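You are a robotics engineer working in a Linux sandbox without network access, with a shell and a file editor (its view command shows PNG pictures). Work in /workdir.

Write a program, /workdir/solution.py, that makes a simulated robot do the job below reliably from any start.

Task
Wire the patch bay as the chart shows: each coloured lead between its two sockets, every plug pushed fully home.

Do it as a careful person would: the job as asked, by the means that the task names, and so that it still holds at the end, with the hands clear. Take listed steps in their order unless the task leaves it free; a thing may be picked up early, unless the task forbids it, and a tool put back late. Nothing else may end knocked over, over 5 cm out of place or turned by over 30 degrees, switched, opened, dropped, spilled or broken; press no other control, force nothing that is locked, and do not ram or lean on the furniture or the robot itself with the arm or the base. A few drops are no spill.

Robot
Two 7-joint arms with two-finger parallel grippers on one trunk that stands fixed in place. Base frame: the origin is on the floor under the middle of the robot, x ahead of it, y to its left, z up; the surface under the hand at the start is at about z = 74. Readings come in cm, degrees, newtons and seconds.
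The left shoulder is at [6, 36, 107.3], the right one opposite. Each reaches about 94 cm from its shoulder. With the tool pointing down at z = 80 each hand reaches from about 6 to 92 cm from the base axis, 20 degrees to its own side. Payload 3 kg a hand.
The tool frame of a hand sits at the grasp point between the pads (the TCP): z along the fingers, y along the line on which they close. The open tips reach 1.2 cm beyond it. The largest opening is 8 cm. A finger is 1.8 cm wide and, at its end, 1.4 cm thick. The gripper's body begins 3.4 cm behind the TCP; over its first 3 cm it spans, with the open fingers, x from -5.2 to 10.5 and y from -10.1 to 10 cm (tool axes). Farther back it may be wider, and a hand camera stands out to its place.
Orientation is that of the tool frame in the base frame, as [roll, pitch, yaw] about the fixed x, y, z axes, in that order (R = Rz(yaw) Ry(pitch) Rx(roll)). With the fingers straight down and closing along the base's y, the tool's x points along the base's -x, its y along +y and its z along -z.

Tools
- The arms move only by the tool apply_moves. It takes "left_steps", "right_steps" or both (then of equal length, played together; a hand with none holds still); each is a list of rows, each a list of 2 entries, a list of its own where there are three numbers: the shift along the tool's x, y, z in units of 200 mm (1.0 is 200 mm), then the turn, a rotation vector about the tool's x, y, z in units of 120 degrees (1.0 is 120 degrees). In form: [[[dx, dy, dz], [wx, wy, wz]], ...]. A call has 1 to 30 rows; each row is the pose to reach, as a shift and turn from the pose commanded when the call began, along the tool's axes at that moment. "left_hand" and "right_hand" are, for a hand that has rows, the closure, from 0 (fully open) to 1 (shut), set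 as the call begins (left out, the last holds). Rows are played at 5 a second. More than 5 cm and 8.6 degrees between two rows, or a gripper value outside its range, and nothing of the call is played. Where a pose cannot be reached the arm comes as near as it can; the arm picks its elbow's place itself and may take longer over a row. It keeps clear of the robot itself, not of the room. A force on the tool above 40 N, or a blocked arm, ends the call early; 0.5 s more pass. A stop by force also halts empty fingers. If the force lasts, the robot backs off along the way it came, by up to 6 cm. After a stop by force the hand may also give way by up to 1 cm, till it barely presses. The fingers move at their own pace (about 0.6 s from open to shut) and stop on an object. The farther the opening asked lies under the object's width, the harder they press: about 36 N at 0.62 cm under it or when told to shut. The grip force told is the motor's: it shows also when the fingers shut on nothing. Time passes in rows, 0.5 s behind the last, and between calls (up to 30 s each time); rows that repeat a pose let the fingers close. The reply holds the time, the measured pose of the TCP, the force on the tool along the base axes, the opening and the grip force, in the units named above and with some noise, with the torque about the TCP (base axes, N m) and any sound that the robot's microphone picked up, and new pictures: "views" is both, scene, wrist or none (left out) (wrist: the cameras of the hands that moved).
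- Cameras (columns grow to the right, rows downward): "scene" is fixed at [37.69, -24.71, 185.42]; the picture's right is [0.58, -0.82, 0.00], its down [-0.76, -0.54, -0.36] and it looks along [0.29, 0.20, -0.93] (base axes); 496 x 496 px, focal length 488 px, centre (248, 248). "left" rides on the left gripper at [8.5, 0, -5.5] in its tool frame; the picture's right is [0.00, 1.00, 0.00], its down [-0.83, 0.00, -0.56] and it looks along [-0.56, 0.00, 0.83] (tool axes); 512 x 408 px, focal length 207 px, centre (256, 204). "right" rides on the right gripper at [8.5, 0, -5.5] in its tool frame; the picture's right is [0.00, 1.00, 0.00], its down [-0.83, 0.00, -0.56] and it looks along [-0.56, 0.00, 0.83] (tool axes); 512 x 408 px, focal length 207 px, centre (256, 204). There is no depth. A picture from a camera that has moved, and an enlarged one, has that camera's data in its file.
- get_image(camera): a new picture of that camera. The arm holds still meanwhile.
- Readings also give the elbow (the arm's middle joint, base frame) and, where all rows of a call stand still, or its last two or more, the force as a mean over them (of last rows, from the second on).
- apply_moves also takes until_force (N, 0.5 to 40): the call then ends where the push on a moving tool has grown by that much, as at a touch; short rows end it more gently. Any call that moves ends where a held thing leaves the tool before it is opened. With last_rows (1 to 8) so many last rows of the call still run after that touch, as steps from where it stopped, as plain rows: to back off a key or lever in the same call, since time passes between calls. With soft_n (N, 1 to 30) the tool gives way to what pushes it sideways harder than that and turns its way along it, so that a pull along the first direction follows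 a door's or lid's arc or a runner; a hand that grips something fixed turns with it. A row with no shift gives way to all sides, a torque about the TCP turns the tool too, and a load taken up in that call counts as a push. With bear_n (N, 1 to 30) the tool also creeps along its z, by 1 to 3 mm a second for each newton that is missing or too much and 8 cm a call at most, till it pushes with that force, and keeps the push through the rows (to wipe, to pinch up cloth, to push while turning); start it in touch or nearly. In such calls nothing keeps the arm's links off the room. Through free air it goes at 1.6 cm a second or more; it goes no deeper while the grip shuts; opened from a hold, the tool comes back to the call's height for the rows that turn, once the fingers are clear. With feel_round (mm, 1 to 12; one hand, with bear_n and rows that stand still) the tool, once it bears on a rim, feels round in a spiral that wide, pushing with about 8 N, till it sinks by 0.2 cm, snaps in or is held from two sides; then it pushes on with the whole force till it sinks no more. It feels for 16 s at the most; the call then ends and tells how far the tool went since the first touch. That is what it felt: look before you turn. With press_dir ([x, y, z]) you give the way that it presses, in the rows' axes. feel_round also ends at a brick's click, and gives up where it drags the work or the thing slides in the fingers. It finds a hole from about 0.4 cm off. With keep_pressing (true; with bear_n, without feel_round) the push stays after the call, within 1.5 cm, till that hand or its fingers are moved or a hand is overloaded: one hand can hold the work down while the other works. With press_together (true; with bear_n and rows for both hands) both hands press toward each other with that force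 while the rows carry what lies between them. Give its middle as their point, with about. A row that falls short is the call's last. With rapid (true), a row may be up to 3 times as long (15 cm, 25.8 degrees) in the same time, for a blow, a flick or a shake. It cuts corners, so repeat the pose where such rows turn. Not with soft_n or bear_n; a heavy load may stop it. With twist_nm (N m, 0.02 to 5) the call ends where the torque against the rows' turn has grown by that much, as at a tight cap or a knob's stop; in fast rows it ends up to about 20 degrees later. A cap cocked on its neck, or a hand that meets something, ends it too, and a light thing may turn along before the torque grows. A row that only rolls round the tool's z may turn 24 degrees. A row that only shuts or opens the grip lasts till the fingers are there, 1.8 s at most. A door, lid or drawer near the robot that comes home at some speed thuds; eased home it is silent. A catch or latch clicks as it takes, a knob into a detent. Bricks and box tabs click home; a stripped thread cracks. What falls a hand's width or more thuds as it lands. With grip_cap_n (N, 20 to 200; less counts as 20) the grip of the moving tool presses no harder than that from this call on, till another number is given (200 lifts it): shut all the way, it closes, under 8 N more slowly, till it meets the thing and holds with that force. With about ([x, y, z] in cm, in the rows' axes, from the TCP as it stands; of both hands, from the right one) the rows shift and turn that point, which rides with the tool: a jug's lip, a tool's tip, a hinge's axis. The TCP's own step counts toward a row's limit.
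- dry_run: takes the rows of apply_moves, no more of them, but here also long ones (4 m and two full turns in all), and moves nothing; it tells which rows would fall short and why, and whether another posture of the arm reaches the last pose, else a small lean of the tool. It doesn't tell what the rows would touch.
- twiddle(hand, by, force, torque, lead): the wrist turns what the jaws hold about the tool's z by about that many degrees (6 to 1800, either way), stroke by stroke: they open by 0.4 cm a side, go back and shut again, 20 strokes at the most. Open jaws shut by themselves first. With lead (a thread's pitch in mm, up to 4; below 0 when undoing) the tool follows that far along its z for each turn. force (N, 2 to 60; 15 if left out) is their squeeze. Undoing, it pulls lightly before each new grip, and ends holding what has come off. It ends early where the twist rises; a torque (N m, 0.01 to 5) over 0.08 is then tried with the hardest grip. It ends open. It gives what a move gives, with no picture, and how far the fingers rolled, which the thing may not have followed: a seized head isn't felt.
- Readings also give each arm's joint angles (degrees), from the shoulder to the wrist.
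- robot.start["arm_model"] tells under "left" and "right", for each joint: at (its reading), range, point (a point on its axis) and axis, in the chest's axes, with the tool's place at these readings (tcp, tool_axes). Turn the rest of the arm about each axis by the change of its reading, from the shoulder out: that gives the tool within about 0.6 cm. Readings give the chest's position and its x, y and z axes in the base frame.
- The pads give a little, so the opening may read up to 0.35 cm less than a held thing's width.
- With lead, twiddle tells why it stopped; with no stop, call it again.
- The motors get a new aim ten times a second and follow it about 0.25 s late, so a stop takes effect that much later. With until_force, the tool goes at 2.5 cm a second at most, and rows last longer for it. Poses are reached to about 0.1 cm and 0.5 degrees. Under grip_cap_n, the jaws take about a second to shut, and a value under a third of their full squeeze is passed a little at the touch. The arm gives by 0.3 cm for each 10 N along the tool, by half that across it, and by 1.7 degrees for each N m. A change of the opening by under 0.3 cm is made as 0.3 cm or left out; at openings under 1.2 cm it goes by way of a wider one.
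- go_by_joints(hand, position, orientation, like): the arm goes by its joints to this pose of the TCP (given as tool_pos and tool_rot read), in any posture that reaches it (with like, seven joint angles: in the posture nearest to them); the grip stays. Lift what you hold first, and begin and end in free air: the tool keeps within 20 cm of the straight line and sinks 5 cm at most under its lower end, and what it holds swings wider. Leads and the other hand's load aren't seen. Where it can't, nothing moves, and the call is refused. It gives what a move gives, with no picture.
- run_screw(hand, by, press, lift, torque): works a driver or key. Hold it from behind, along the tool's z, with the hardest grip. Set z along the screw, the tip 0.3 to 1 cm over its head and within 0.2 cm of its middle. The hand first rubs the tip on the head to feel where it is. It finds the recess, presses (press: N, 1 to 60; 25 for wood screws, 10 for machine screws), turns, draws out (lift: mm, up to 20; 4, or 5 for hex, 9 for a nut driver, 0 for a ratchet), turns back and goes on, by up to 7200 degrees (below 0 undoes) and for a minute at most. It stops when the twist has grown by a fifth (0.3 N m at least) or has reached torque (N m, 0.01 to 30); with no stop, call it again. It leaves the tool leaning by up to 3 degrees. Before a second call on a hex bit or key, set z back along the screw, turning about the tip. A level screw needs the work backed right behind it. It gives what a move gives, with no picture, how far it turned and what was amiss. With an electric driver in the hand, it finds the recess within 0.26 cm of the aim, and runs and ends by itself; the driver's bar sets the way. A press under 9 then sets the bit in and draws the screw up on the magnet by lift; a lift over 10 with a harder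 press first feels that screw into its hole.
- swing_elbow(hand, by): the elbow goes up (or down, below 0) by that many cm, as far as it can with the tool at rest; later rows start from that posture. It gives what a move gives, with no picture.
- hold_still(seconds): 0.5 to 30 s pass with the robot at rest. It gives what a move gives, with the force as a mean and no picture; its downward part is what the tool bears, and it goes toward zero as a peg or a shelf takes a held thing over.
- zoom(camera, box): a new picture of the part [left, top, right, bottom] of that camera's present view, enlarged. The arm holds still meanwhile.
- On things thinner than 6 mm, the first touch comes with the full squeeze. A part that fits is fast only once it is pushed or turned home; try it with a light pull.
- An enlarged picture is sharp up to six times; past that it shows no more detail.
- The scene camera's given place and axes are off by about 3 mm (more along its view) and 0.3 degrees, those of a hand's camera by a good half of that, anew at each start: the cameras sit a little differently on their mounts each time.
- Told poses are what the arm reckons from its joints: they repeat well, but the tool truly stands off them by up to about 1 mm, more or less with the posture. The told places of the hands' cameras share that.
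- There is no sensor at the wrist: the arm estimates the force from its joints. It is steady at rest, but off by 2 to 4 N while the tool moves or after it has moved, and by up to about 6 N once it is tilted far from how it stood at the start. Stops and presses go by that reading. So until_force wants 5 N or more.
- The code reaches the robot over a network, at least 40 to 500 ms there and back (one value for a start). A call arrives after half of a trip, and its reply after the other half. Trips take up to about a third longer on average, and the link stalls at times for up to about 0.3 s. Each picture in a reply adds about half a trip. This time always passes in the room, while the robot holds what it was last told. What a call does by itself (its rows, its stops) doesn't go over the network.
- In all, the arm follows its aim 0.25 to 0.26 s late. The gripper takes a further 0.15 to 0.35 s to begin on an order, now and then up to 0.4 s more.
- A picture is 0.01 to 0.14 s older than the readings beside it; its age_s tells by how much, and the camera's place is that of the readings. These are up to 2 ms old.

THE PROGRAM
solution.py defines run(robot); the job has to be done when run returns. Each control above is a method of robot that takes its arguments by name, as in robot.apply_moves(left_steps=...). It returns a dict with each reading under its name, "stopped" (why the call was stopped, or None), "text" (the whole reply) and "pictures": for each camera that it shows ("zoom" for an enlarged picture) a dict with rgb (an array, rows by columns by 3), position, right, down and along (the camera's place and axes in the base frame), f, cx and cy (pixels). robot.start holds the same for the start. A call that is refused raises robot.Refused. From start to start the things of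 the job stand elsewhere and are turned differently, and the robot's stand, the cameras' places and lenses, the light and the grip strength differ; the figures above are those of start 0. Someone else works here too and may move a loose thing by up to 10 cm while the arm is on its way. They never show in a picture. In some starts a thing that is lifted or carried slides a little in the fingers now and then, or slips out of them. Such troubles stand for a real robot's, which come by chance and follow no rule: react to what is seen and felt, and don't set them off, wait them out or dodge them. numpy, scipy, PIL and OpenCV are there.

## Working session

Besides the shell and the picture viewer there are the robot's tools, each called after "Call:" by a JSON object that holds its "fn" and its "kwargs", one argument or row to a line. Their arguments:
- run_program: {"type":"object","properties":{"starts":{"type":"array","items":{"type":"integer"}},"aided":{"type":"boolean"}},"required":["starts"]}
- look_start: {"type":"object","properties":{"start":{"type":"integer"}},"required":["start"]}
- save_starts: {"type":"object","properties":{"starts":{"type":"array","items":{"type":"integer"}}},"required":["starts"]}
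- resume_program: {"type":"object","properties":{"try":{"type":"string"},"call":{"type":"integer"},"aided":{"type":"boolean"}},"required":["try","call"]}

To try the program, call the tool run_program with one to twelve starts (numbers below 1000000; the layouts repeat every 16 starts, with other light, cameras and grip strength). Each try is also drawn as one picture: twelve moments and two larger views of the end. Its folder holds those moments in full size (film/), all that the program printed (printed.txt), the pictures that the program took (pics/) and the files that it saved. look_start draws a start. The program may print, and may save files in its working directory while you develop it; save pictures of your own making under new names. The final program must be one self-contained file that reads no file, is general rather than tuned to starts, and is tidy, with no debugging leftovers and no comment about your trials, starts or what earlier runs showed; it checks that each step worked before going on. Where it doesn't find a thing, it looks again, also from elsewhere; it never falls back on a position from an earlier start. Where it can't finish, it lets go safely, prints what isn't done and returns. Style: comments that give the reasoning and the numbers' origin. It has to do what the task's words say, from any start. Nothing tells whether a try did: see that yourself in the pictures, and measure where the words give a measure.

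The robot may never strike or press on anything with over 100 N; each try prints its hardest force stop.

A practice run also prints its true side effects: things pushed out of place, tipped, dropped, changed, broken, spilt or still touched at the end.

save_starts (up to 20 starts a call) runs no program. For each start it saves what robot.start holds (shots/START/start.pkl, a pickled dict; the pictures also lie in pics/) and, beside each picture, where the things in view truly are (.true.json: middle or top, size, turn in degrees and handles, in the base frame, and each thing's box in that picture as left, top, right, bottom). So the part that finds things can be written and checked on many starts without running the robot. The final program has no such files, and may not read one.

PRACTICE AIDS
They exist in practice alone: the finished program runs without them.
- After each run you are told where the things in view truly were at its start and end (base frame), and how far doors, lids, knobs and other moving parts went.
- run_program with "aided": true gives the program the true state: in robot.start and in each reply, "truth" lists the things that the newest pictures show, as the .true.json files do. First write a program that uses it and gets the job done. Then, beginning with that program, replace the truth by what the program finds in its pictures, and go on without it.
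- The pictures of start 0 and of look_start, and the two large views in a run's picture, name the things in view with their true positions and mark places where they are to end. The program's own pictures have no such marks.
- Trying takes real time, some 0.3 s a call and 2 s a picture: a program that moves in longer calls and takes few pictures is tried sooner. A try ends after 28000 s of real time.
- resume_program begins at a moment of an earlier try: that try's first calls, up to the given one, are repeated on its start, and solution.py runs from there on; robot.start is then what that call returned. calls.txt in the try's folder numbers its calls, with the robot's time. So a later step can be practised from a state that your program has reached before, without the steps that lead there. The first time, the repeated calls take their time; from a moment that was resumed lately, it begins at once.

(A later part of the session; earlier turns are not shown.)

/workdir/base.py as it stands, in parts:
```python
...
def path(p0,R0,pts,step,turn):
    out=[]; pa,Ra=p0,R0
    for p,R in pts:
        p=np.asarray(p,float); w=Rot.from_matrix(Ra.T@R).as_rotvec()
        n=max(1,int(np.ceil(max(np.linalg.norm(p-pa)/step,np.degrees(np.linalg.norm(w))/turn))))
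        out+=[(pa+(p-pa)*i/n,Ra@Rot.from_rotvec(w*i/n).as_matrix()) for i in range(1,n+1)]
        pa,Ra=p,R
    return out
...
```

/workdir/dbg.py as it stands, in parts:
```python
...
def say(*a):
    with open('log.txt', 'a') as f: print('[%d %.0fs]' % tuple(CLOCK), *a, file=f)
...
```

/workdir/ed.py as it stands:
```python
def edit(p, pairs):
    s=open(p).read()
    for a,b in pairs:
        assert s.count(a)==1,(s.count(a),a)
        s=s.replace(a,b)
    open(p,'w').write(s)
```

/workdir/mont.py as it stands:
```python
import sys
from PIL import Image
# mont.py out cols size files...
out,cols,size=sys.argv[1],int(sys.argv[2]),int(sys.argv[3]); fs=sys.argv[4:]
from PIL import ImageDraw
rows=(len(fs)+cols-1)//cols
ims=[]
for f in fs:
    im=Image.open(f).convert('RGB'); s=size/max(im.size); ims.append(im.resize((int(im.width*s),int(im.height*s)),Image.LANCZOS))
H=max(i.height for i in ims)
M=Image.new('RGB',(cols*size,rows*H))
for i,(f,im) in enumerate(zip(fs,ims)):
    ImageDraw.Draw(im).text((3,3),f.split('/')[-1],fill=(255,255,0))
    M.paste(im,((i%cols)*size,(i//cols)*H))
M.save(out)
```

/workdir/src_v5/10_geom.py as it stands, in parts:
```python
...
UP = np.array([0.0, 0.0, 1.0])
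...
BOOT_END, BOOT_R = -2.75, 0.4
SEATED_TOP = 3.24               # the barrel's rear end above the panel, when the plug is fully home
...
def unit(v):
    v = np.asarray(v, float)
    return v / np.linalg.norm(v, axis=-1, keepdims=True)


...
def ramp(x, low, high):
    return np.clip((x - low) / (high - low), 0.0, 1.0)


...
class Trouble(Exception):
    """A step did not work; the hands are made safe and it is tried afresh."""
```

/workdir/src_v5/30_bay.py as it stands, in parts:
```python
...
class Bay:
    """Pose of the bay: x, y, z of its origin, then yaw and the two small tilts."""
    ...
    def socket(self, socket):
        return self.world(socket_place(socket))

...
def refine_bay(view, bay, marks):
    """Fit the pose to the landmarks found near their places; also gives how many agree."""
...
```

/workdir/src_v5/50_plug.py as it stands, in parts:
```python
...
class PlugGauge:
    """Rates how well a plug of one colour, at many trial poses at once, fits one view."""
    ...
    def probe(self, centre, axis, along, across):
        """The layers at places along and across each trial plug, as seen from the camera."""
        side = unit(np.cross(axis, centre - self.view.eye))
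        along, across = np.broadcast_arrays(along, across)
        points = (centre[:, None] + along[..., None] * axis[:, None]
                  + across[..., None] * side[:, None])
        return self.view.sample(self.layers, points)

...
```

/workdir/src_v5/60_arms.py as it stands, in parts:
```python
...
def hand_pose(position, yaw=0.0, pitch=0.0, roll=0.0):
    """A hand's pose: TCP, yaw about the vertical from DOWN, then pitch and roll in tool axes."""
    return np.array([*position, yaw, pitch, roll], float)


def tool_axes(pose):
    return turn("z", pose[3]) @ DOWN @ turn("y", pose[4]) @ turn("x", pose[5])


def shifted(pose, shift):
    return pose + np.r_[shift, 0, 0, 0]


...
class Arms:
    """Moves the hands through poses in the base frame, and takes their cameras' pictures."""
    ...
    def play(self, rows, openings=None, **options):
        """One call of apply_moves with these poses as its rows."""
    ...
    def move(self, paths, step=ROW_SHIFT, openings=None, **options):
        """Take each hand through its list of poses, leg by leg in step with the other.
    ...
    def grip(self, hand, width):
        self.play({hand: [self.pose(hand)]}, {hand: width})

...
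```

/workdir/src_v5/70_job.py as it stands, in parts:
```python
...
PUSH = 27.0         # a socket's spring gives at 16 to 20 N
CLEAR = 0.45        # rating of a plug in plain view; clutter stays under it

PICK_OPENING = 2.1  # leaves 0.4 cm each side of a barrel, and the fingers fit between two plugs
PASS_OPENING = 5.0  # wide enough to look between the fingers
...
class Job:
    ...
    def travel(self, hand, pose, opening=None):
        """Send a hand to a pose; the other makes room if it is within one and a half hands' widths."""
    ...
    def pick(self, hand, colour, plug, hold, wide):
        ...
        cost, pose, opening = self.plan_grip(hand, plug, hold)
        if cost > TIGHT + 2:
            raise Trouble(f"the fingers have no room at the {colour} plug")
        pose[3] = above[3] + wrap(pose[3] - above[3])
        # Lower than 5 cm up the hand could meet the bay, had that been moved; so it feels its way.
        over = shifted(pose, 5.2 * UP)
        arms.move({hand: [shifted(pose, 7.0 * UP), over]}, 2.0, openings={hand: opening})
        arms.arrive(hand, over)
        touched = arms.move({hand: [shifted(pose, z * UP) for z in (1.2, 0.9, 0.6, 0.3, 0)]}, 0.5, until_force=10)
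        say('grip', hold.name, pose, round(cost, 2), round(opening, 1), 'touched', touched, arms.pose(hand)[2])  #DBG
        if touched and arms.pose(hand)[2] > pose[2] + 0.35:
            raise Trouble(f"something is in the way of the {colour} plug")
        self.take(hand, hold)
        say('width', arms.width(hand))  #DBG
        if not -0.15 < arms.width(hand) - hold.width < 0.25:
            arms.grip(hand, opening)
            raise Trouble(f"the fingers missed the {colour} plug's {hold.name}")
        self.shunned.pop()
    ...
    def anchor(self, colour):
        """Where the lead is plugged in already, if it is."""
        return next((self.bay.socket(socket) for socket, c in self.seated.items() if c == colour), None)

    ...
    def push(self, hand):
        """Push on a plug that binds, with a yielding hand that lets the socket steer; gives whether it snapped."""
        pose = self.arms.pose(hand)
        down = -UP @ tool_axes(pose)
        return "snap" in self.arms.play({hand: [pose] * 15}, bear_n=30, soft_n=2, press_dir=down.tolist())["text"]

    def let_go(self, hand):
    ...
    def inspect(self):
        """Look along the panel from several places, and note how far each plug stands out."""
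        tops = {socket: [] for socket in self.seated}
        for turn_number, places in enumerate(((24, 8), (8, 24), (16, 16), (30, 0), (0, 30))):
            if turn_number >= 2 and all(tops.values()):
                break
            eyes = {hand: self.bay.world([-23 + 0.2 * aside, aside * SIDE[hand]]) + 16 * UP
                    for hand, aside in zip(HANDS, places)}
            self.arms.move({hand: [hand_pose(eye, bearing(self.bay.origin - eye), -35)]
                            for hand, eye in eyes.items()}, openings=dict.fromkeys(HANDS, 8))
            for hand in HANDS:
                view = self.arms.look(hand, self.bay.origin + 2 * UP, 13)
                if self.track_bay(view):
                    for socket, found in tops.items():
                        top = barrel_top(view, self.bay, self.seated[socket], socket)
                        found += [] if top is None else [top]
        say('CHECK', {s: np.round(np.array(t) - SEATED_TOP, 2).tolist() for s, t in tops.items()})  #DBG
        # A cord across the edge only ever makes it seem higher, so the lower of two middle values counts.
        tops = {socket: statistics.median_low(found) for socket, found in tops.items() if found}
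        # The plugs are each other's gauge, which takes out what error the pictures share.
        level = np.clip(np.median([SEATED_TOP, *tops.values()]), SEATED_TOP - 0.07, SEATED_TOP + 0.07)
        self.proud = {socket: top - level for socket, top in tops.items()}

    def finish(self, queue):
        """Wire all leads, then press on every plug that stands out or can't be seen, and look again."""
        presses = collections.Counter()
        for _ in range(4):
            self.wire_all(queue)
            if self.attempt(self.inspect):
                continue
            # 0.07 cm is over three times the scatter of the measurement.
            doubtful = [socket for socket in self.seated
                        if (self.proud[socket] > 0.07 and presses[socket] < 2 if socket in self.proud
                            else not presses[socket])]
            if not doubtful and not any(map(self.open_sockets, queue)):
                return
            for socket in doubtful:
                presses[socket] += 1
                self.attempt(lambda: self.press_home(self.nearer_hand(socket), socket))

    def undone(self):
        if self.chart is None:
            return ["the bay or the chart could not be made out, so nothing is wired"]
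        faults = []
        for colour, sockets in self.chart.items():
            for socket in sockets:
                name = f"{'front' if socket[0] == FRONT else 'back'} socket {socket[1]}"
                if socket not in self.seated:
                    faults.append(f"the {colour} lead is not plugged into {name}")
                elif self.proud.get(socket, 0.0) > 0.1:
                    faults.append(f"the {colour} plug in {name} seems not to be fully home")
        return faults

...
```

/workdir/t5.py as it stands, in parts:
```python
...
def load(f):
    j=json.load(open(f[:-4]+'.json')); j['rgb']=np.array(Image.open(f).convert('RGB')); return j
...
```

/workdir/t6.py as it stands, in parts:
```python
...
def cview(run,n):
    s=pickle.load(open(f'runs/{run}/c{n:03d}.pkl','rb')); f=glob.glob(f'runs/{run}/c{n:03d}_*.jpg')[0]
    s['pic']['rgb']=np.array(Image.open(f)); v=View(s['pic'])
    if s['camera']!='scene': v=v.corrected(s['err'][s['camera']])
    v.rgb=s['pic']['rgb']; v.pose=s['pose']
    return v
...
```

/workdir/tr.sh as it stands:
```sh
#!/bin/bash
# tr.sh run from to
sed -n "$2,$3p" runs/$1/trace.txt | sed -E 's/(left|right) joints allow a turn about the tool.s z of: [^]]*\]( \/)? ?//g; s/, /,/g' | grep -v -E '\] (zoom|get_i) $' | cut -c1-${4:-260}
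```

```bash
cd /workdir; cat runs/037_start83/log.txt | cut -c1-200; cat t6.py | head -30
```

```text
[0 0s] [59.29  0.81 81.87 -0.9   1.6   0.7 ]
[1 698s] 0 [59.33  0.73 81.41 -1.1   0.9  -0.1 ] [-0.7 -2.7 30.8] 1.29 True None
[7 710s] bay [63.2  -3.33 78.99 -0.66  0.11 -0.18] 15
[7 710s] [{'name': 'green patch lead', 'centre': [50.4, 2.3, 78.8], 'corners': [[43.4, -6.4, 74.7], [59.4, 0.7, 83.0], [50.6, 7.8, 79.0], [48.2, 6.2, 76.1]], 'top_z': 85.0}, {'name': 'green plug', 'ce
[11 716s] bay [63.11 -3.14 78.88 -0.64 -0.03  0.07] 10
[12 716s] bay [63.04 -3.44 78.92 -0.74 -0.04 -0.11] 9
[14 723s] bay [62.99 -3.31 78.97 -0.81  0.05 -0.03] 10
[15 723s] bay [63.08 -3.54 78.93 -0.64 -0.11  0.01] 13
[15 723s] CHECK {(-1, 3): [0.08, 0.06, 0.06]}
import pickle, glob, numpy as np
from PIL import Image
exec(''.join(open(f).read() for f in sorted(glob.glob('src/[123456]*.py'))))
np.set_printoptions(precision=1,suppress=True,linewidth=170)
def say(*a): pass
def cview(run,n):
    s=pickle.load(open(f'runs/{run}/c{n:03d}.pkl','rb')); f=glob.glob(f'runs/{run}/c{n:03d}_*.jpg')[0]
    s['pic']['rgb']=np.array(Image.open(f)); v=View(s['pic'])
    if s['camera']!='scene': v=v.corrected(s['err'][s['camera']])
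    v.rgb=s['pic']['rgb']; v.pose=s['pose']
    return v
if __name__=='__main__':
  for run,bx in (('015_start16',Bay([63.1,-3.15,78.9,-3.2,0,0])),('015_start21',Bay([67.5,-8.1,78.9,3.5,0,0]))):
    vs=[cview(run,8),cview(run,9)]
    import json
    j=json.load(open(f'runs/{run}/pics/000_scene.json')); j['rgb']=np.array(Image.open(f'runs/{run}/pics/000_scene.png').convert('RGB')); sc=View(j)
    for v in vs:
      for colour in ('red','green','orange'):
        pts=[]
        for w in (sc,v):
            d=chart_discs(w,DISC_R*w.scale(chart_place(bx)))
            d=[q for q in d if w.paint(colour)[int(q[1]),int(q[0])]>.6]
            d=sorted(d,key=lambda q:unit(w.ray(q))[2]); pts.append(d)
        if len(pts[0])==len(pts[1])==2:
          for a,b in zip(*pts):
            ra,rb=unit(sc.ray(a)),unit(v.ray(b)); t=np.linalg.lstsq(np.array([ra,-rb]).T,v.eye-sc.eye,rcond=None)[0]
            print(run,colour,bx.local(sc.eye+t[0]*ra))
```

```bash
cd /workdir && python - <<'E'
from ed import edit
edit('src/70_job.py', [('''        """Push on a plug that binds, with a yielding hand that lets the socket steer; gives whether it snapped."""
        pose = self.arms.pose(hand)
        down = -UP @ tool_axes(pose)
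        return "snap" in self.arms.play({hand: [pose] * 15}, bear_n=30, soft_n=2, press_dir=down.tolist())["text"]
''', '''        """Push on a plug that binds; gives whether it snapped home.

        The hand yields sideways, so that the socket steers it.  It also twists to and fro, which
        works out a cord that lies across the socket's ring and is pinched under the barrel.
        """
        pose = self.arms.pose(hand)
        twists = [0] * 4 + [7, 14, 7, 0, -7, -14, -7, 0] * 2 + [0]
        reply = self.arms.play({hand: [pose + [0, 0, 0, twist, 0, 0] for twist in twists]},
                               bear_n=30, soft_n=2, press_dir=(-UP @ tool_axes(pose)).tolist())
        return "snap" in reply["text"]
''')])
E
cat > t17.py <<'E'
exec(open('t6.py').read().split("if __name__")[0])
import sys,re,os
data=[]
for d in sorted(glob.glob('runs/0[23]*')):
    if not os.path.exists(d+'/final.pkl') or not os.path.exists(d+'/log.txt'): continue
    run=d[5:]
    pose,marks,seated=pickle.load(open(d+'/final.pkl','rb'))
    if len(seated)<12: continue
    ends=[int(l[1:].split()[0]) for l in open(d+'/log.txt') if 'CHECK' in l]
    for e in ends:
        ns=[n for n in range(e-14,e+1) if os.path.exists(d+'/c%03d_zoom.jpg'%n)]
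        views=[]
        for n in ns:
            v=cview(run,n); 
            cam=pickle.load(open(d+'/c%03d.pkl'%n,'rb'))['camera']
            if abs(v.pose[cam][4]+35)>3: continue
            bay,c=refine_bay(v,Bay(pose),marks)
            if c>=6: views.append((n,bay.pose))
        data.append((run,e,views,seated))
pickle.dump(data,open('v/checks.pkl','wb')); print(len(data))
E
python t17.py
```

```text
33
```

```bash
cd /workdir && cat > t18.py <<'E'
exec(open('t6.py').read().split("if __name__")[0])
def bt(view, bay, colour, socket):
    mouth, up = bay.socket(socket), bay.axes[:, 2]
    gauge = PlugGauge(view, colour, mouth, 0.08)
    heights = np.arange(SEATED_TOP - 0.4, SEATED_TOP + 3.0, 0.02)
    toward = view.eye - mouth
    edge = mouth + BOOT_R * unit(toward - (toward @ up) * up) + heights[:, None] * up
    def layers(start, end, aside):
        axis = np.tile(up, (len(edge), 1))
        return np.array([gauge.probe(edge, axis, np.linspace(start, end, 4), across) for across in (-aside, 0, aside)])
    barrel, boot = layers(-0.7, -0.1, 0.3), layers(0.15, 0.7, 0.15)
    coloured = barrel[..., 0].mean(2).min(0) - boot[..., 0].mean(2).max(0)
    plain = np.maximum(coloured, 0) * ramp(barrel[1, :, :, 1].mean(1) - boot[1, :, :, 1].max(1), 0.0, 0.3)
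    step = (layers(-0.1, -0.02, 0.15) - layers(0.02, 0.1, 0.15))[..., 1].mean((0, 2))
    best = (plain * step).argmax()
    if plain[best] <= 0.3: return None
    # boot length
    al = np.arange(0.3, 2.0, 0.02)
    prof = gauge.probe(edge[[best]], up[None], al, 0.0)[0]
    dark = np.median(boot[1, best, :, 1]); lit = barrel[1, best, :, 1].mean()
    over = (prof[:, 0] > 0.5) | (prof[:, 1] > dark + 0.6 * (lit - dark))
    return heights[best] - SEATED_TOP, al[over.argmax()] if over.any() else 2.0
out=[]
for run,e,views,seated in pickle.load(open('v/checks.pkl','rb')):
    for n,pose in views:
        v=cview(run,n)
        for s,c in seated.items():
            r=bt(v,Bay(pose),c,s)
            if r: out.append((run,e,n,s,c,*r))
pickle.dump(out,open('v/tops.pkl','wb'))
import matplotlib
E
python t18.py 2>&1 | tail -1; python - <<'E'
import pickle, numpy as np
o=pickle.load(open('/workdir/v/tops.pkl','rb'))
h=np.array([x[5] for x in o]); L=np.array([x[6] for x in o])
print(len(o))
hb=[-0.5,-0.1,-0.05,0.05,0.11,0.2,0.3,0.5,3]; lb=[0,0.8,0.9,1.0,1.1,1.2,1.3,1.4,1.6,2.1]
print(lb); H=np.histogram2d(h,L,[hb,lb])[0].astype(int)
for a,r in zip(hb,H): print('%5.2f'%a,r)
for x in o:
    if x[5]>0.11 and x[6]>1.05: print(x[:5],round(x[5],2),round(x[6],2))
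E
```

```text
ModuleNotFoundError: No module named 'matplotlib'
1053
[0, 0.8, 0.9, 1.0, 1.1, 1.2, 1.3, 1.4, 1.6, 2.1]
-0.50 [0 0 0 0 0 0 0 1 0]
-0.10 [8 0 0 1 2 0 0 0 0]
-0.05 [ 47  41 146 397 162  23  10   7  10]
 0.05 [ 9 20 31 46 10  4  2  1  0]
 0.11 [ 1  9  7 11  0  0  0  0  0]
 0.20 [3 4 2 1 0 0 0 0 1]
 0.30 [14  1  4  1  1  0  0  0  1]
 0.50 [4 2 2 0 0 1 0 0 5]
('030_start68', 521, 520, (1, 6), 'purple') 0.16 1.06
('031_start71', 404, 404, (-1, 1), 'blue') 0.2 2.0
('031_start75', 405, 404, (-1, 5), 'yellow') 0.4 1.16
('031_start75', 483, 480, (-1, 4), 'purple') 2.2 2.0
('031_start75', 507, 504, (-1, 4), 'purple') 2.2 2.0
('031_start75', 531, 528, (-1, 4), 'purple') 2.16 2.0
('034_start86', 421, 421, (-1, 1), 'blue') 0.58 1.2
('035_start80', 452, 446, (-1, 1), 'blue') 0.54 1.92
('035_start80', 503, 497, (1, 5), 'orange') 0.12 1.06
('035_start80', 503, 497, (-1, 1), 'blue') 0.36 2.0
('035_start82', 379, 379, (1, 3), 'yellow') 2.7 2.0
('035_start83', 406, 394, (-1, 3), 'green') 0.12 1.06
```

```bash
cd /workdir && cat > t19.py <<'E'
exec(open('t6.py').read().split("if __name__")[0])
import statistics, collections
def bt(view, bay, colour, socket):
    mouth, up = bay.socket(socket), bay.axes[:, 2]
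    gauge = PlugGauge(view, colour, mouth, 0.08)
    heights = np.arange(SEATED_TOP - 0.4, SEATED_TOP + 3.0, 0.02)
    toward = view.eye - mouth
    edge = mouth + BOOT_R * unit(toward - (toward @ up) * up) + heights[:, None] * up
    def layers(start, end, aside):
        axis = np.tile(up, (len(edge), 1))
        return np.array([gauge.probe(edge, axis, np.linspace(start, end, 4), across) for across in (-aside, 0, aside)])
    res=[]
    barrel=layers(-0.7, -0.1, 0.3)
    step = (layers(-0.1, -0.02, 0.15) - layers(0.02, 0.1, 0.15))[..., 1].mean((0, 2))
    for end in (0.7,0.85,0.92,1.0):
        boot = layers(0.15, end, 0.15)
        coloured = barrel[..., 0].mean(2).min(0) - boot[..., 0].mean(2).max(0)
        plain = np.maximum(coloured, 0) * ramp(barrel[1, :, :, 1].mean(1) - boot[1, :, :, 1].max(1), 0.0, 0.3)
        best = (plain * step).argmax()
        res.append(heights[best]-SEATED_TOP if plain[best]>0.3 else None)
    return res
out=[]
for run,e,views,seated in pickle.load(open('v/checks.pkl','rb')):
    for n,pose in views:
        v=cview(run,n)
        for s,c in seated.items():
            out.append((run,e,n,s,c,bt(v,Bay(pose),c,s)))
for k in range(4):
    r=[x[5][k] for x in out if x[5][k] is not None]
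    per=collections.defaultdict(list)
    for x in out:
        per[x[0],x[1],x[3]]+= [] if x[5][k] is None else [x[5][k]]
    print(k,len(r),'high',sum(a>0.15 for a in r),'unseen',sum(not v for v in per.values()),'of',len(per))
    print('   ',[(a[0][4:],a[1],a[2],round(statistics.median_low(v),2),len(v)) for a,v in per.items() if v and statistics.median_low(v)>0.11])
E
python t19.py
```

```text
0 1053 high 51 unseen 4 of 396
    [('start68', 489, (1, 5), np.float64(1.36), 4), ('start71', 404, (-1, 1), np.float64(0.2), 1), ('start75', 405, (-1, 5), np.float64(0.34), 2), ('start90', 423, (1, 4), np.float64(0.14), 3), ('start80', 401, (1, 6), np.float64(0.48), 1), ('start80', 401, (-1, 7), np.float64(0.36), 4), ('start80', 401, (1, 1), np.float64(0.14), 3), ('start80', 452, (1, 6), np.float64(0.36), 1), ('start80', 452, (1, 1), np.float64(0.12), 3), ('start80', 503, (1, 6), np.float64(0.36), 1), ('start83', 406, (-1, 3), np.float64(0.12), 9), ('start85', 376, (1, 4), np.float64(0.32), 1), ('start93', 384, (1, 5), np.float64(0.42), 1), ('start93', 406, (1, 5), np.float64(0.42), 1), ('start93', 428, (1, 5), np.float64(0.42), 1)]
1 991 high 41 unseen 11 of 396
    [('start68', 489, (1, 5), np.float64(1.34), 4), ('start71', 404, (-1, 1), np.float64(0.2), 1), ('start75', 405, (-1, 5), np.float64(0.28), 2), ('start90', 423, (1, 4), np.float64(0.12), 3), ('start80', 401, (-1, 7), np.float64(0.36), 4), ('start80', 503, (1, 6), np.float64(0.36), 1), ('start83', 406, (-1, 3), np.float64(0.12), 7), ('start85', 376, (1, 4), np.float64(0.32), 1), ('start93', 384, (1, 5), np.float64(0.42), 1), ('start93', 406, (1, 5), np.float64(0.44), 1), ('start93', 428, (1, 5), np.float64(0.42), 1)]
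2 956 high 32 unseen 14 of 396
    [('start68', 489, (1, 5), np.float64(1.34), 4), ('start71', 404, (-1, 1), np.float64(0.2), 1), ('start75', 405, (-1, 5), np.float64(0.38), 1), ('start75', 531, (-1, 4), np.float64(2.18), 1), ('start80', 401, (-1, 7), np.float64(0.36), 4), ('start80', 503, (1, 6), np.float64(0.36), 1), ('start83', 406, (-1, 3), np.float64(0.12), 7), ('start85', 376, (1, 4), np.float64(0.32), 1), ('start93', 384, (1, 5), np.float64(0.4), 1), ('start93', 406, (1, 5), np.float64(0.44), 1), ('start93', 428, (1, 5), np.float64(0.38), 1)]
3 930 high 30 unseen 13 of 396
    [('start68', 489, (1, 5), np.float64(1.34), 4), ('start71', 404, (-1, 1), np.float64(0.2), 1), ('start75', 405, (-1, 5), np.float64(0.38), 1), ('start75', 483, (-1, 4), np.float64(2.22), 1), ('start75', 507, (-1, 4), np.float64(2.22), 1), ('start75', 531, (-1, 4), np.float64(2.16), 1), ('start80', 401, (-1, 7), np.float64(0.36), 4), ('start80', 503, (1, 6), np.float64(0.38), 1), ('start83', 406, (-1, 3), np.float64(0.12), 7), ('start93', 384, (1, 5), np.float64(0.4), 1), ('start93', 406, (1, 5), np.float64(0.42), 1), ('start93', 428, (1, 5), np.float64(0.4), 1)]
```

```bash
cd /workdir && python - <<'E'
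import pickle, numpy as np, collections, statistics
o=pickle.load(open('v/tops.pkl','rb'))
byc=collections.defaultdict(list)
for x in o: byc[x[0],x[1]].append(x)
for mode in ('global','view','viewrow'):
    flags=[]; res=[]; single=0
    for k,xs in byc.items():
        per=collections.defaultdict(list)
        for x in xs:
            if mode=='global': lv=0
            else:
                same=[y[5] for y in xs if y[2]==x[2] and (mode=='view' or y[3][0]==x[3][0])]
                lv=np.clip(statistics.median_low(same+[0.0]),-0.07,0.07)
            per[x[3]].append(x[5]-lv)
        t={s:statistics.median_low(v) for s,v in per.items()}
        lv=np.clip(np.median([0,*t.values()]),-.07,.07) if mode=='global' else 0
        for s,v in t.items():
            res.append(v-lv)
            if v-lv>0.07: flags.append((k[0][9:],k[1],s,round(float(v-lv),2),len(per[s])))
    res=np.array(res); print(mode,np.std(res[np.abs(res)<0.15]).round(3),len(flags),flags)
E
```

```text
global 0.028 22 [('51', 354, (-1, 3), 0.1, 3), ('68', 489, (1, 5), 1.32, 4), ('71', 404, (-1, 1), 0.2, 1), ('75', 405, (1, 3), 0.07, 2), ('75', 405, (-1, 4), 0.07, 3), ('75', 405, (1, 5), 0.07, 2), ('75', 405, (-1, 5), 0.33, 2), ('81', 424, (1, 4), 0.08, 2), ('90', 423, (1, 4), 0.14, 3), ('90', 444, (1, 4), 0.1, 3), ('95', 384, (1, 3), 0.08, 3), ('80', 401, (1, 1), 0.12, 3), ('80', 401, (-1, 7), 0.34, 4), ('80', 401, (1, 6), 0.46, 1), ('80', 452, (1, 1), 0.08, 3), ('80', 452, (1, 6), 0.32, 1), ('80', 503, (1, 6), 0.34, 1), ('83', 406, (-1, 3), 0.12, 9), ('85', 376, (1, 4), 0.28, 1), ('93', 384, (1, 5), 0.42, 1), ('93', 406, (1, 5), 0.42, 1), ('93', 428, (1, 5), 0.42, 1)]
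view 0.025 21 [('51', 354, (-1, 3), 0.1, 3), ('68', 489, (1, 5), 1.32, 4), ('71', 404, (-1, 1), 0.2, 1), ('75', 405, (-1, 5), 0.34, 2), ('81', 424, (1, 4), 0.08, 2), ('90', 423, (1, 4), 0.12, 3), ('90', 444, (1, 4), 0.08, 3), ('95', 384, (1, 2), 0.08, 3), ('80', 401, (1, 1), 0.07, 3), ('80', 401, (1, 4), 0.08, 4), ('80', 401, (-1, 7), 0.3, 4), ('80', 401, (1, 6), 0.48, 1), ('80', 452, (1, 1), 0.08, 3), ('80', 452, (1, 4), 0.08, 5), ('80', 452, (1, 6), 0.38, 1), ('80', 503, (1, 6), 0.36, 1), ('83', 406, (-1, 3), 0.12, 9), ('85', 376, (1, 4), 0.28, 1), ('93', 384, (1, 5), 0.42, 1), ('93', 406, (1, 5), 0.4, 1), ('93', 428, (1, 5), 0.42, 1)]
viewrow 0.023 20 [('51', 354, (-1, 3), 0.1, 3), ('68', 489, (1, 5), 1.3, 4), ('71', 404, (-1, 1), 0.2, 1), ('75', 405, (-1, 4), 0.08, 3), ('75', 405, (-1, 5), 0.34, 2), ('81', 424, (1, 4), 0.08, 2), ('90', 423, (1, 4), 0.12, 3), ('90', 444, (1, 4), 0.08, 3), ('80', 401, (1, 1), 0.07, 3), ('80', 401, (1, 4), 0.07, 4), ('80', 401, (-1, 7), 0.32, 4), ('80', 401, (1, 6), 0.48, 1), ('80', 452, (1, 4), 0.08, 5), ('80', 452, (1, 6), 0.36, 1), ('80', 503, (1, 6), 0.34, 1), ('83', 406, (-1, 3), 0.12, 9), ('85', 376, (1, 4), 0.25, 1), ('93', 384, (1, 5), 0.42, 1), ('93', 406, (1, 5), 0.42, 1), ('93', 428, (1, 5), 0.42, 1)]
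```

```bash
cd /workdir && awk '/^\[207 /,/^\[241 /' runs/035_start89/log.txt | cut -c1-170; grep -n "stopped" runs/035_start89/trace.txt | grep -v "sank and bears" | sed 's/J\[.*\] left joints.*\] \//\//; s/J\[.*\] right joints.*\] \//\//' | cut -c1-330; ./tr.sh 035_start89 352 366 200
```

```text
[207 434s] bay [ 63.62 -13.27  79.01   7.19  -0.29  -0.27] 16
[207 434s] ===== orange (-1, 7)
[211 443s] found right [([46.8, -41.1, 74.7, 190.5, 0.0], 0.58), ([47.7, -45.3, 74.7, 190.7, 0.0], 0.54)]
[211 443s] cost 28.3 right pin [ 46.83 -41.14  74.7 ]
[211 443s] cost 25.1 right barrel [ 46.83 -41.14  74.7 ]
[211 443s] cost 27.5 right cord [ 46.83 -41.14  74.7 ]
[211 443s] cost 29.2 right pin [ 47.67 -45.26  74.7 ]
[211 443s] cost 26.2 right barrel [ 47.67 -45.26  74.7 ]
[211 443s] cost 28.6 right cord [ 47.67 -45.26  74.7 ]
[213 445s] found right []
[215 448s] found right []
[217 452s] found left []
[219 455s] found right []
[221 459s] found right []
[223 462s] found left []
[225 466s] found left []
[227 468s] found left []
[229 471s] found left []
[231 474s] fixed [ 46.76 -41.18  74.85 190.95  -3.58] 0.7
[233 479s] grip barrel [ 46.76 -41.18  75.32  10.95   0.     0.  ] 0.0 2.9 touched False 75.31
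[234 481s] width 1.25
[240 495s] ===== orange (-1, 7)
[244 503s] found left [([42.3, -14.6, 74.7, 159.1, 0.0], 0.47)]
[244 503s] cost 14.1 left pin [ 42.27 -14.64  74.7 ]
[244 503s] cost 35.3 left barrel [ 42.27 -14.64  74.7 ]
[244 503s] cost 37.6 left cord [ 42.27 -14.64  74.7 ]
[244 503s] cost 37.4 right pin [ 42.27 -14.64  74.7 ]
[244 503s] cost 34.3 right barrel [ 42.27 -14.64  74.7 ]
[244 503s] cost 36.5 right cord [ 42.27 -14.64  74.7 ]
[246 506s] fixed [ 42.11 -14.53  74.97 159.72  -9.27] 0.61108416
[248 511s] grip pin [ 39.29 -13.49  75.32 -20.28   0.     0.  ] 0.0 2.1 touched False 75.32
[249 512s] width 0.49
[251 526s] spot [ 38.   -25.79  74.  ]
[253 530s] held [ 0.75 -2.83  8.48] [0.62]
[256 538s] took 1.29 [3.9, 3.6, 1.3] [-2.7, 3.7, -1.1]
[259 543s] held [ 0.04  1.16 90.46] [0.69]
[261 547s] bay [ 63.53 -13.35  78.94   7.3   -0.08  -0.09] 20
[263 554s] feel [ 0.02  0.01 -3.65 -0.1   0.6  -0.4 ] depth 3.04 True stopped in row 3 (right hand): it sank and bears again, or i 1.29
[269 566s] bay [ 63.55 -13.38  79.     7.32   0.1   -0.06] 20
[269 566s] ===== orange (1, 5)
[273 576s] found left [([44.1, -23.7, 74.7, 130.4, 0.0], 0.54)]
[273 576s] cost 7.4 left pin [ 44.11 -23.7   74.7 ]
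[273 576s] cost 28.7 left barrel [ 44.11 -23.7   74.7 ]
[273 576s] cost 31.1 left cord [ 44.11 -23.7   74.7 ]
[273 576s] cost 29.8 right pin [ 44.11 -23.7   74.7 ]
[273 576s] cost 26.7 right barrel [ 44.11 -23.7   74.7 ]
[273 576s] cost 28.8 right cord [ 44.11 -23.7   74.7 ]
[275 580s] fixed [ 44.04 -23.64  74.84 130.12  -4.49] 0.5769863
[277 585s] grip pin [ 42.11 -21.35  75.32 -49.88   0.     0.  ] 0.0 2.1 touched False 75.27
[278 586s] width 0.49
[280 589s] held [ 0.55 -3.09  0.59] [0.62]
[283 597s] took 1.29 [3.0, 6.2, 1.1] [-2.8, 1.1, -0.7]
[286 602s] held [-0.11  1.26 90.87] [0.67]
[288 606s] bay [ 63.59 -13.31  78.97   7.32   0.12  -0.04] 15
[290 614s] feel [-0.09  0.03 -3.81 -0.2  -0.1   0.  ] depth 3.02 True stopped in row 3 (right hand): it sank and bears again, or i 1.29
[296 625s] bay [ 63.61 -13.31  78.97   7.22  -0.34  -0.07] 15
[296 625s] ===== red (-1, 2)
[300 635s] found left [([64.4, 13.7, 74.7, 246.0, 0.0], 0.69), ([61.2, 15.2, 74.7, 251.0, 0.0], 0.66)]
[300 635s] cost 7.1 left pin [64.43 13.73 74.7 ]
[300 635s] cost 28.0 left barrel [64.43 13.73 74.7 ]
[300 635s] cost 29.3 left cord [64.43 13.73 74.7 ]
[300 635s] cost 6.7 left pin [61.19 15.23 74.7 ]
[300 635s] cost 27.5 left barrel [61.19 15.23 74.7 ]
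[300 635s] cost 28.9 left cord [61.19 15.23 74.7 ]
[300 635s] cost 9.2 right pin [64.43 13.73 74.7 ]
[300 635s] cost 30.4 right barrel [64.43 13.73 74.7 ]
[300 635s] cost 8.9 right pin [61.19 15.23 74.7 ]
[300 635s] cost 30.2 right barrel [61.19 15.23 74.7 ]
[302 639s] fixed [ 61.23  15.3   74.79 251.01  -2.28] 0.6900116
[304 644s] grip pin [60.2  12.48 75.54 71.01  0.    4.  ] 1.1 1.3 touched False 75.55
[305 645s] width 0.47
[306 649s] spot [38.   -5.72 74.  ]
[309 656s] held [ 0.83 -3.16  0.21] [0.57]
[312 663s] took 1.29 [1.9, 4.5, 2.2] [-1.0, 1.8, -2.0]
[315 669s] held [-0.01  1.27 89.54] [0.53]
[317 672s] bay [ 63.56 -13.17  78.98   7.27   0.08  -0.03] 14
[319 678s] feel [ 0.08  0.02 -3.81 -0.6   0.3   1.3 ] depth 3.18 True stopped in row 3 (right hand): it sank and bears again, or i 1.29
[325 690s] bay [ 63.6  -13.21  79.05   7.25   0.02  -0.17] 18
[325 690s] ===== red (1, 1)
[329 697s] found left [([47.0, -4.6, 74.7, 216.6, 0.0], 0.64)]
[329 697s] cost 7.0 left pin [46.99 -4.55 74.7 ]
[329 697s] cost 27.1 left barrel [46.99 -4.55 74.7 ]
[329 697s] cost 29.8 left cord [46.99 -4.55 74.7 ]
[329 697s] cost 8.0 right pin [46.99 -4.55 74.7 ]
[329 697s] cost 27.5 right barrel [46.99 -4.55 74.7 ]
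[329 697s] cost 30.5 right cord [46.99 -4.55 74.7 ]
[331 700s] fixed [ 46.8   -4.47  74.97 220.3   -7.59] 0.66786504
[333 705s] grip pin [44.52 -6.41 75.32 40.3   0.    0.  ] 0.0 2.1 touched False 75.42
[334 706s] width 0.47
[336 709s] held [ 0.9  -2.85  7.81] [0.64]
[339 717s] took 1.29 [0.8, 4.2, 1.2] [-0.4, 0.9, -2.7]
[342 722s] held [ 0.03  1.24 91.06] [0.57]
[344 726s] bay [ 63.65 -13.17  79.02   7.22  -0.04  -0.17] 14
[346 733s] feel [-0.03 -0.07 -3.78 -0.2  -0.2   0.8 ] depth 3.1 True stopped in row 3 (right hand): it sank and bears again, or i 1.29
[352 744s] bay [ 63.67 -13.24  78.98   7.21  -0.34  -0.15] 12
[352 744s] ===== blue (-1, 1)
[356 756s] found right [([57.3, -53.1, 74.7, 189.1, 0.0], 0.7), ([58.0, -57.2, 74.7, 189.2, 0.0], 0.7)]
[356 756s] cost 6.4 right pin [ 57.26 -53.1   74.7 ]
[356 756s] cost 26.4 right barrel [ 57.26 -53.1   74.7 ]
[356 756s] cost 28.8 right cord [ 57.26 -53.1   74.7 ]
[356 756s] cost 6.4 right pin [ 57.96 -57.25  74.7 ]
[356 756s] cost 26.6 right barrel [ 57.96 -57.25  74.7 ]
[356 756s] cost 28.9 right cord [ 57.96 -57.25  74.7 ]
[358 759s] fixed [ 57.29 -53.1   74.71 189.05  -1.66] 0.7
[360 764s] grip pin [ 54.33 -53.58  75.32   9.05   0.     0.  ] 0.0 2.1 touched True 75.35
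[361 765s] width 0.49
[362 769s] spot [38.  -1.6 74. ]
[365 776s] held [ 0.5  -2.93 -0.58] [0.61]
[368 784s] took 1.27 [-1.6, 2.8, 1.1] [3.9, 5.5, -0.1]
[371 789s] held [-0.01  1.13 89.88] [0.73]
[373 792s] bay [ 63.52 -13.2   78.99   7.28   0.12   0.09] 10
[375 800s] feel [ 0.1   0.1  -3.84 -0.9  -0.1   0.7 ] depth 3.19 True stopped in row 3 (left hand): it sank and bears again, or is 1.27
[381 812s] bay [ 63.61 -13.23  79.01   7.21  -0.08   0.01] 16
[381 812s] ===== blue (1, 2)
[385 819s] found left [([41.2, 6.6, 74.7, 117.6, 0.0], 0.57)]
[385 819s] cost 6.8 left pin [41.21  6.61 74.7 ]
[385 819s] cost 25.6 left barrel [41.21  6.61 74.7 ]
[385 819s] cost 27.9 left cord [41.21  6.61 74.7 ]
[385 819s] cost 27.5 right barrel [41.21  6.61 74.7 ]
[385 819s] cost 29.4 right cord [41.21  6.61 74.7 ]
[387 822s] fixed [ 41.17   6.59  74.72 117.54   0.  ] 0.65373087
[389 827s] grip pin [ 39.78   9.25  75.32 -62.46   0.     0.  ] 0.0 2.1 touched False 75.36
[390 828s] width 0.49
[392 831s] held [ 0.59 -2.91  0.35] [0.6]
[395 839s] took 1.27 [0.8, 4.4, 3.0] [-1.0, 2.3, -1.2]
[398 844s] held [-0.15  1.21 90.61] [0.53]
[400 847s] bay [ 63.62 -13.22  79.01   7.25  -0.08  -0.05] 13
[402 854s] feel [-0.11 -0.03 -3.73 -0.2   0.    0.4 ] depth 3.08 True stopped in row 3 (right hand): it sank and bears again, or i 1.27
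[408 866s] bay [ 63.66 -13.25  79.03   7.2   -0.03  -0.14] 10
[412 878s] bay [ 63.46 -12.88  78.97   7.4   -0.16   0.01] 10
[413 878s] bay [ 63.42 -13.5   78.99   7.05  -0.12  -0.39] 9
[415 883s] bay [ 63.32 -13.04  79.02   7.47  -0.09   0.16] 8
[416 883s] bay [ 63.52 -13.53  78.92   7.35  -0.25  -0.06] 10
[416 883s] CHECK {(-1, 5): [0.04, 0.0, 0.02, 0.02], (1, 3): [0.0, 0.04, 0.0], (-1, 4): [0.04, -0.02, 0.02, -0.04], (1, 6): [-0.02], (-1, 3): [0.02, 0.04, 0.02], (1, 4): [
[416 883s] END 12
360:[360 764.2s] apply | r [54.3, -53.6, 75.4, 9.2, 0.0, 0.1] w2.11 F[-1, 2, 0] / stops so far: 1, the hardest at 40 N / stopped in row 13 (right hand): the force on the tool passed its limit at 40 N (the readings a
375:[375 799.8s] apply | l [58.0, -1.5, 81.5, 6.7, -0.2, 0.9] w1.27 F[0, 2, 0] / heard: snap / stops so far: 1, the hardest at 40 N / stopped in row 3 
402:[402 854.4s] apply | r [66.6, -4.6, 81.7, 7.3, 0.5, 0.5] w1.27 F[0, 1, 2] / heard: snap / stops so far: 1, the hardest at 40 N / stopped in ro
[353 747.8s] go_by | r [46.0,-36.0,101.0,45.0,0.0,0.1] w2.51 F[-1,1,0] J[-10,-22,11,151,5,51,-49] 
[354 752.4s] go_by | l [46.0,36.0,101.0,-45.1,0.0,0.2] w5.02 F[-1,2,-2] J[-12,-21,12,150,6,51,-50] 
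[355 755.6s] apply | r [57.3,-67.3,95.9,-0.1,0.1,-0.1] w2.11 F[1,1,0] J[-27,16,-5,114,2,50,-32] 
[357 759.0s] apply | r [55.3,-53.4,85.7,9.2,-0.2,0.2] w2.11 F[-1,1,0] J[-22,16,3,133,-2,30,-28] 
[359 760.9s] apply | r [54.3,-53.6,80.5,9.2,0.0,-0.3] w2.11 F[1,0,0] J[-22,23,2,134,-2,24,-28] 
[360 764.2s] apply | r [54.3,-53.6,75.4,9.2,0.0,0.1] w2.11 F[-1,2,0] J[-22,31,1,132,-2,17,-27] stops so far: 1,the hardest at 40 N / stopped in row 13 (right hand): the force on the tool passed its li
[361 765.4s] apply | r [54.3,-53.6,75.4,9.2,0.0,0.1] w0.49 F[-1,2,0] J[-22,31,1,132,-2,17,-27] stops so far: 1,the hardest at 40 N
[362 769.1s] apply | r [54.3,-53.6,120.0,9.2,0.0,0.1] w0.49 F[0,2,0] J[-21,-9,1,110,0,79,-29] stops so far: 1,the hardest at 40 N
[363 772.7s] apply | l [44.4,30.2,97.0,-71.9,-27.0,0.2] w5.02 F[-1,2,0] J[9,-21,-7,160,39,38,-100] | r [32.4,-22.4,120.0,-0.1,-0.1,-0.2] w0.49 F[0,0,-1] J[-14,-56,26,140,21,92,2] stops so far: 1,the h
[364 776.4s] apply | l [43.1,12.4,94.4,-90.2,-44.9,-0.2] w5.02 F[0,3,0] J[29,-7,-6,153,74,42,-129] | r [40.9,-1.7,97.0,0.2,0.2,0.3] w0.49 F[0,1,-1] J[-44,-30,86,134,37,54,17] stops so far: 1,the harde
[366 780.2s] apply | l [41.0,2.4,108.0,-90.0,-45.5,0.1] w2.11 F[0,2,0] J[32,-20,4,146,63,42,-99] | r [41.0,-3.7,97.0,89.7,-45.3,0.0] w0.49 F[1,3,0] J[1,-9,35,149,83,40,-121] stops so far: 1,the hardes
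```

```bash
cd /workdir && grep "^\[360 " runs/035_start89/trace.txt; python mont.py v/a.png 2 640 runs/035_start89/c356_zoom.jpg runs/035_start89/c358_zoom.jpg runs/035_start89/pics/000_right.png runs/035_start89/pics/000_scene.png; grep -h "touched True" runs/0[23]*/log.txt | wc -l; grep -h "touched" runs/0[23]*/log.txt | wc -l; grep -l "passed its limit" runs/0[23]*/trace.txt
```

```text
[360 764.2s] apply | r [54.3, -53.6, 75.4, 9.2, 0.0, 0.1] w2.11 F[-1, 2, 0] J[-22, 31, 1, 132, -2, 17, -27] right joints allow a turn about the tool's z of: [190.0, -220.0] / stops so far: 1, the hardest at 40 N / stopped in row 13 (right hand): the force on the tool passed its limit at 40 N (the readings a
13
392
runs/025_start49/trace.txt
runs/026_start49/trace.txt
runs/027_start49/trace.txt
runs/030_start65/trace.txt
runs/035_start89/trace.txt
```

View /workdir/v/a.png

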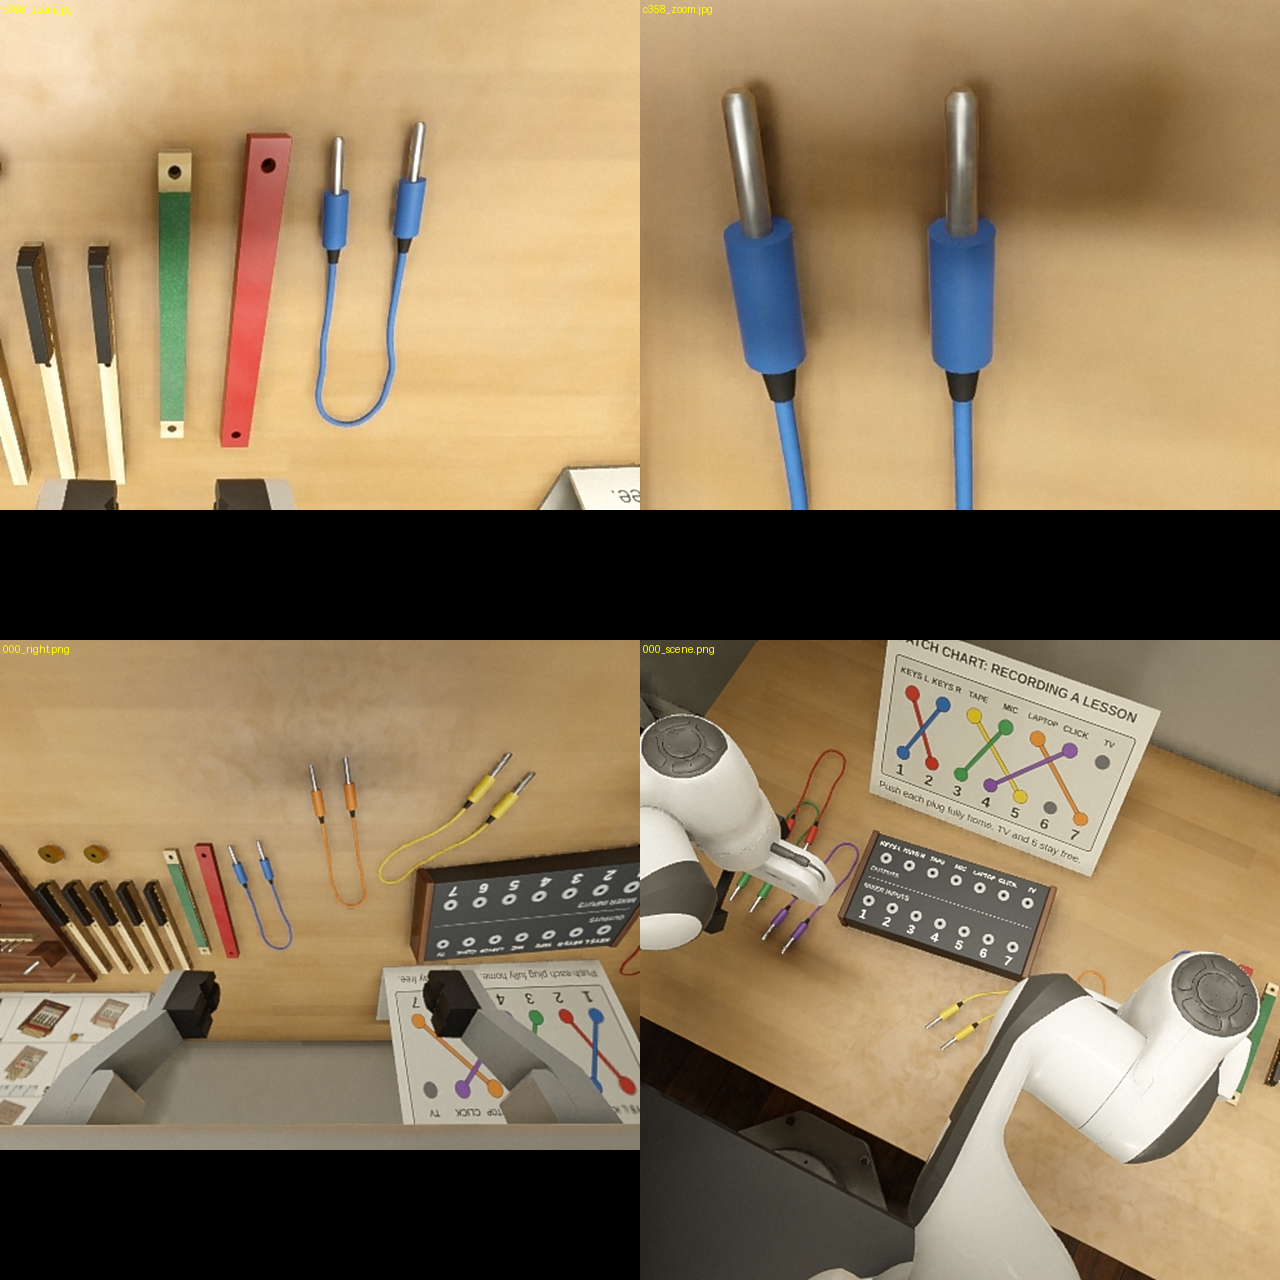

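```bash
cd /workdir && python - <<'E'
from ed import edit
edit('src/70_job.py', [
('''        touched = arms.move({hand: [shifted(pose, z * UP) for z in (1.2, 0.9, 0.6, 0.3, 0)]}, 0.5, until_force=10)
''','''        descent = [shifted(pose, z * UP) for z in (1.2, 0.9, 0.6, 0.4, 0.2, 0.1, 0)]
        touched = arms.move({hand: descent}, 0.5, until_force=10)
'''),
('''        tops = {socket: [] for socket in self.seated}
        for turn_number, places in enumerate(((24, 8), (8, 24), (16, 16), (30, 0), (0, 30))):
            if turn_number >= 2 and all(tops.values()):
                break
''','''        def settled(found):
            # A cord across the barrel's edge makes it seem higher, so a high figure needs a second view.
            return len(found) > 1 or min(found, default=np.inf) < SEATED_TOP + PROUD

        tops = {socket: [] for socket in self.seated}
        for count, places in enumerate(((24, 8), (8, 24), (16, 16), (30, 0), (0, 30))):
            if count >= 2 and all(map(settled, tops.values())):
                break
'''),
('''        # A cord across the edge only ever makes it seem higher, so the lower of two middle values counts.
        tops = {socket: statistics.median_low(found) for socket, found in tops.items() if found}
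        # The plugs are each other's gauge, which takes out what error the pictures share.
        level = np.clip(np.median([SEATED_TOP, *tops.values()]), SEATED_TOP - 0.07, SEATED_TOP + 0.07)
''','''        tops = {socket: statistics.median_low(found) for socket, found in tops.items() if settled(found)}
        # The plugs are each other's gauge, which takes out what error the pictures share.
        level = np.clip(np.median([SEATED_TOP, *tops.values()]), SEATED_TOP - PROUD, SEATED_TOP + PROUD)
'''),
('''            # 0.07 cm is over three times the scatter of the measurement.
            doubtful = [socket for socket in self.seated
                        if (self.proud[socket] > 0.07 and presses[socket] < 2 if socket in self.proud
''','''            doubtful = [socket for socket in self.seated
                        if (self.proud[socket] > PROUD and presses[socket] < 2 if socket in self.proud
'''),
('''elif self.proud.get(socket, 0.0) > 0.1:''','''elif self.proud.get(socket, 0.0) > 1.5 * PROUD:'''),
('''CLEAR = 0.45        # rating of a plug in plain view; clutter stays under it
''','''CLEAR = 0.45        # rating of a plug in plain view; clutter stays under it
PROUD = 0.07        # a plug seen to stand out by more is pressed again: 2.5 times the measuring scatter
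'''),
])
E
cat > e32.py <<'E'
FAULTS = []
def due(job, stage, colour):
    if FAULTS and FAULTS[0][:2] == (stage, job.anchor(colour) is not None):
        f = FAULTS.pop(0); say('RECOVER inject', f); return f[2]
def fault(job, what, hand):
    if what == 'drop':
        job.arms.grip(hand, 2.0); job.arms.grip(hand, 0)
    if what: raise Trouble('injected ' + what)
_hang, _insert, _arrive, _over = Job.hang, Job.insert, Arms.arrive, Job.hand_over
def hang(self, hand, colour, plug):
    _hang(self, hand, colour, plug); fault(self, due(self, 'hang', colour), hand)
def insert(self, hand, colour, socket, spiral):
    fault(self, due(self, 'show', colour), hand)
    what = due(self, 'over', colour)
    if what:
        self.travel(hand, hand_pose(self.bay.socket(socket) + 12.5 * UP, self.bay.yaw)); fault(self, what, hand)
    return _insert(self, hand, colour, socket, spiral)
def hand_over(self, giver, colour, slant):
    fault(self, due(self, 'stage', colour), giver)
    what = due(self, 'both', colour)
    if what:
        take = self.take
        def bad(hand, hold):
            take(hand, hold); self.take = take; fault(self, what, hand)
        self.take = bad
    return _over(self, giver, colour, slant)
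Job.hang, Job.insert, Job.hand_over = hang, insert, hand_over
_run = run
def run(robot):
    if robot.start['right_tool_pos'][0] * 100 % 2 < 1:
        FAULTS[:] = [('show', False, 'raise'), ('show', True, 'raise'), ('hang', False, 'drop'), ('stage', True, 'drop'), ('over', False, 'drop'), ('both', True, 'raise'), ('both', False, 'raise'), ('over', True, 'drop')]
    else:
        FAULTS[:] = [('stage', False, 'drop'), ('over', True, 'drop'), ('over', False, 'drop'), ('show', True, 'drop'), ('show', False, 'drop'), ('over', True, 'raise'), ('over', False, 'raise'), ('over', True, 'drop')]
    say(FAULTS)
    _run(robot)
E
./mk.sh e32.py
```

```text
1756 solution.py
```

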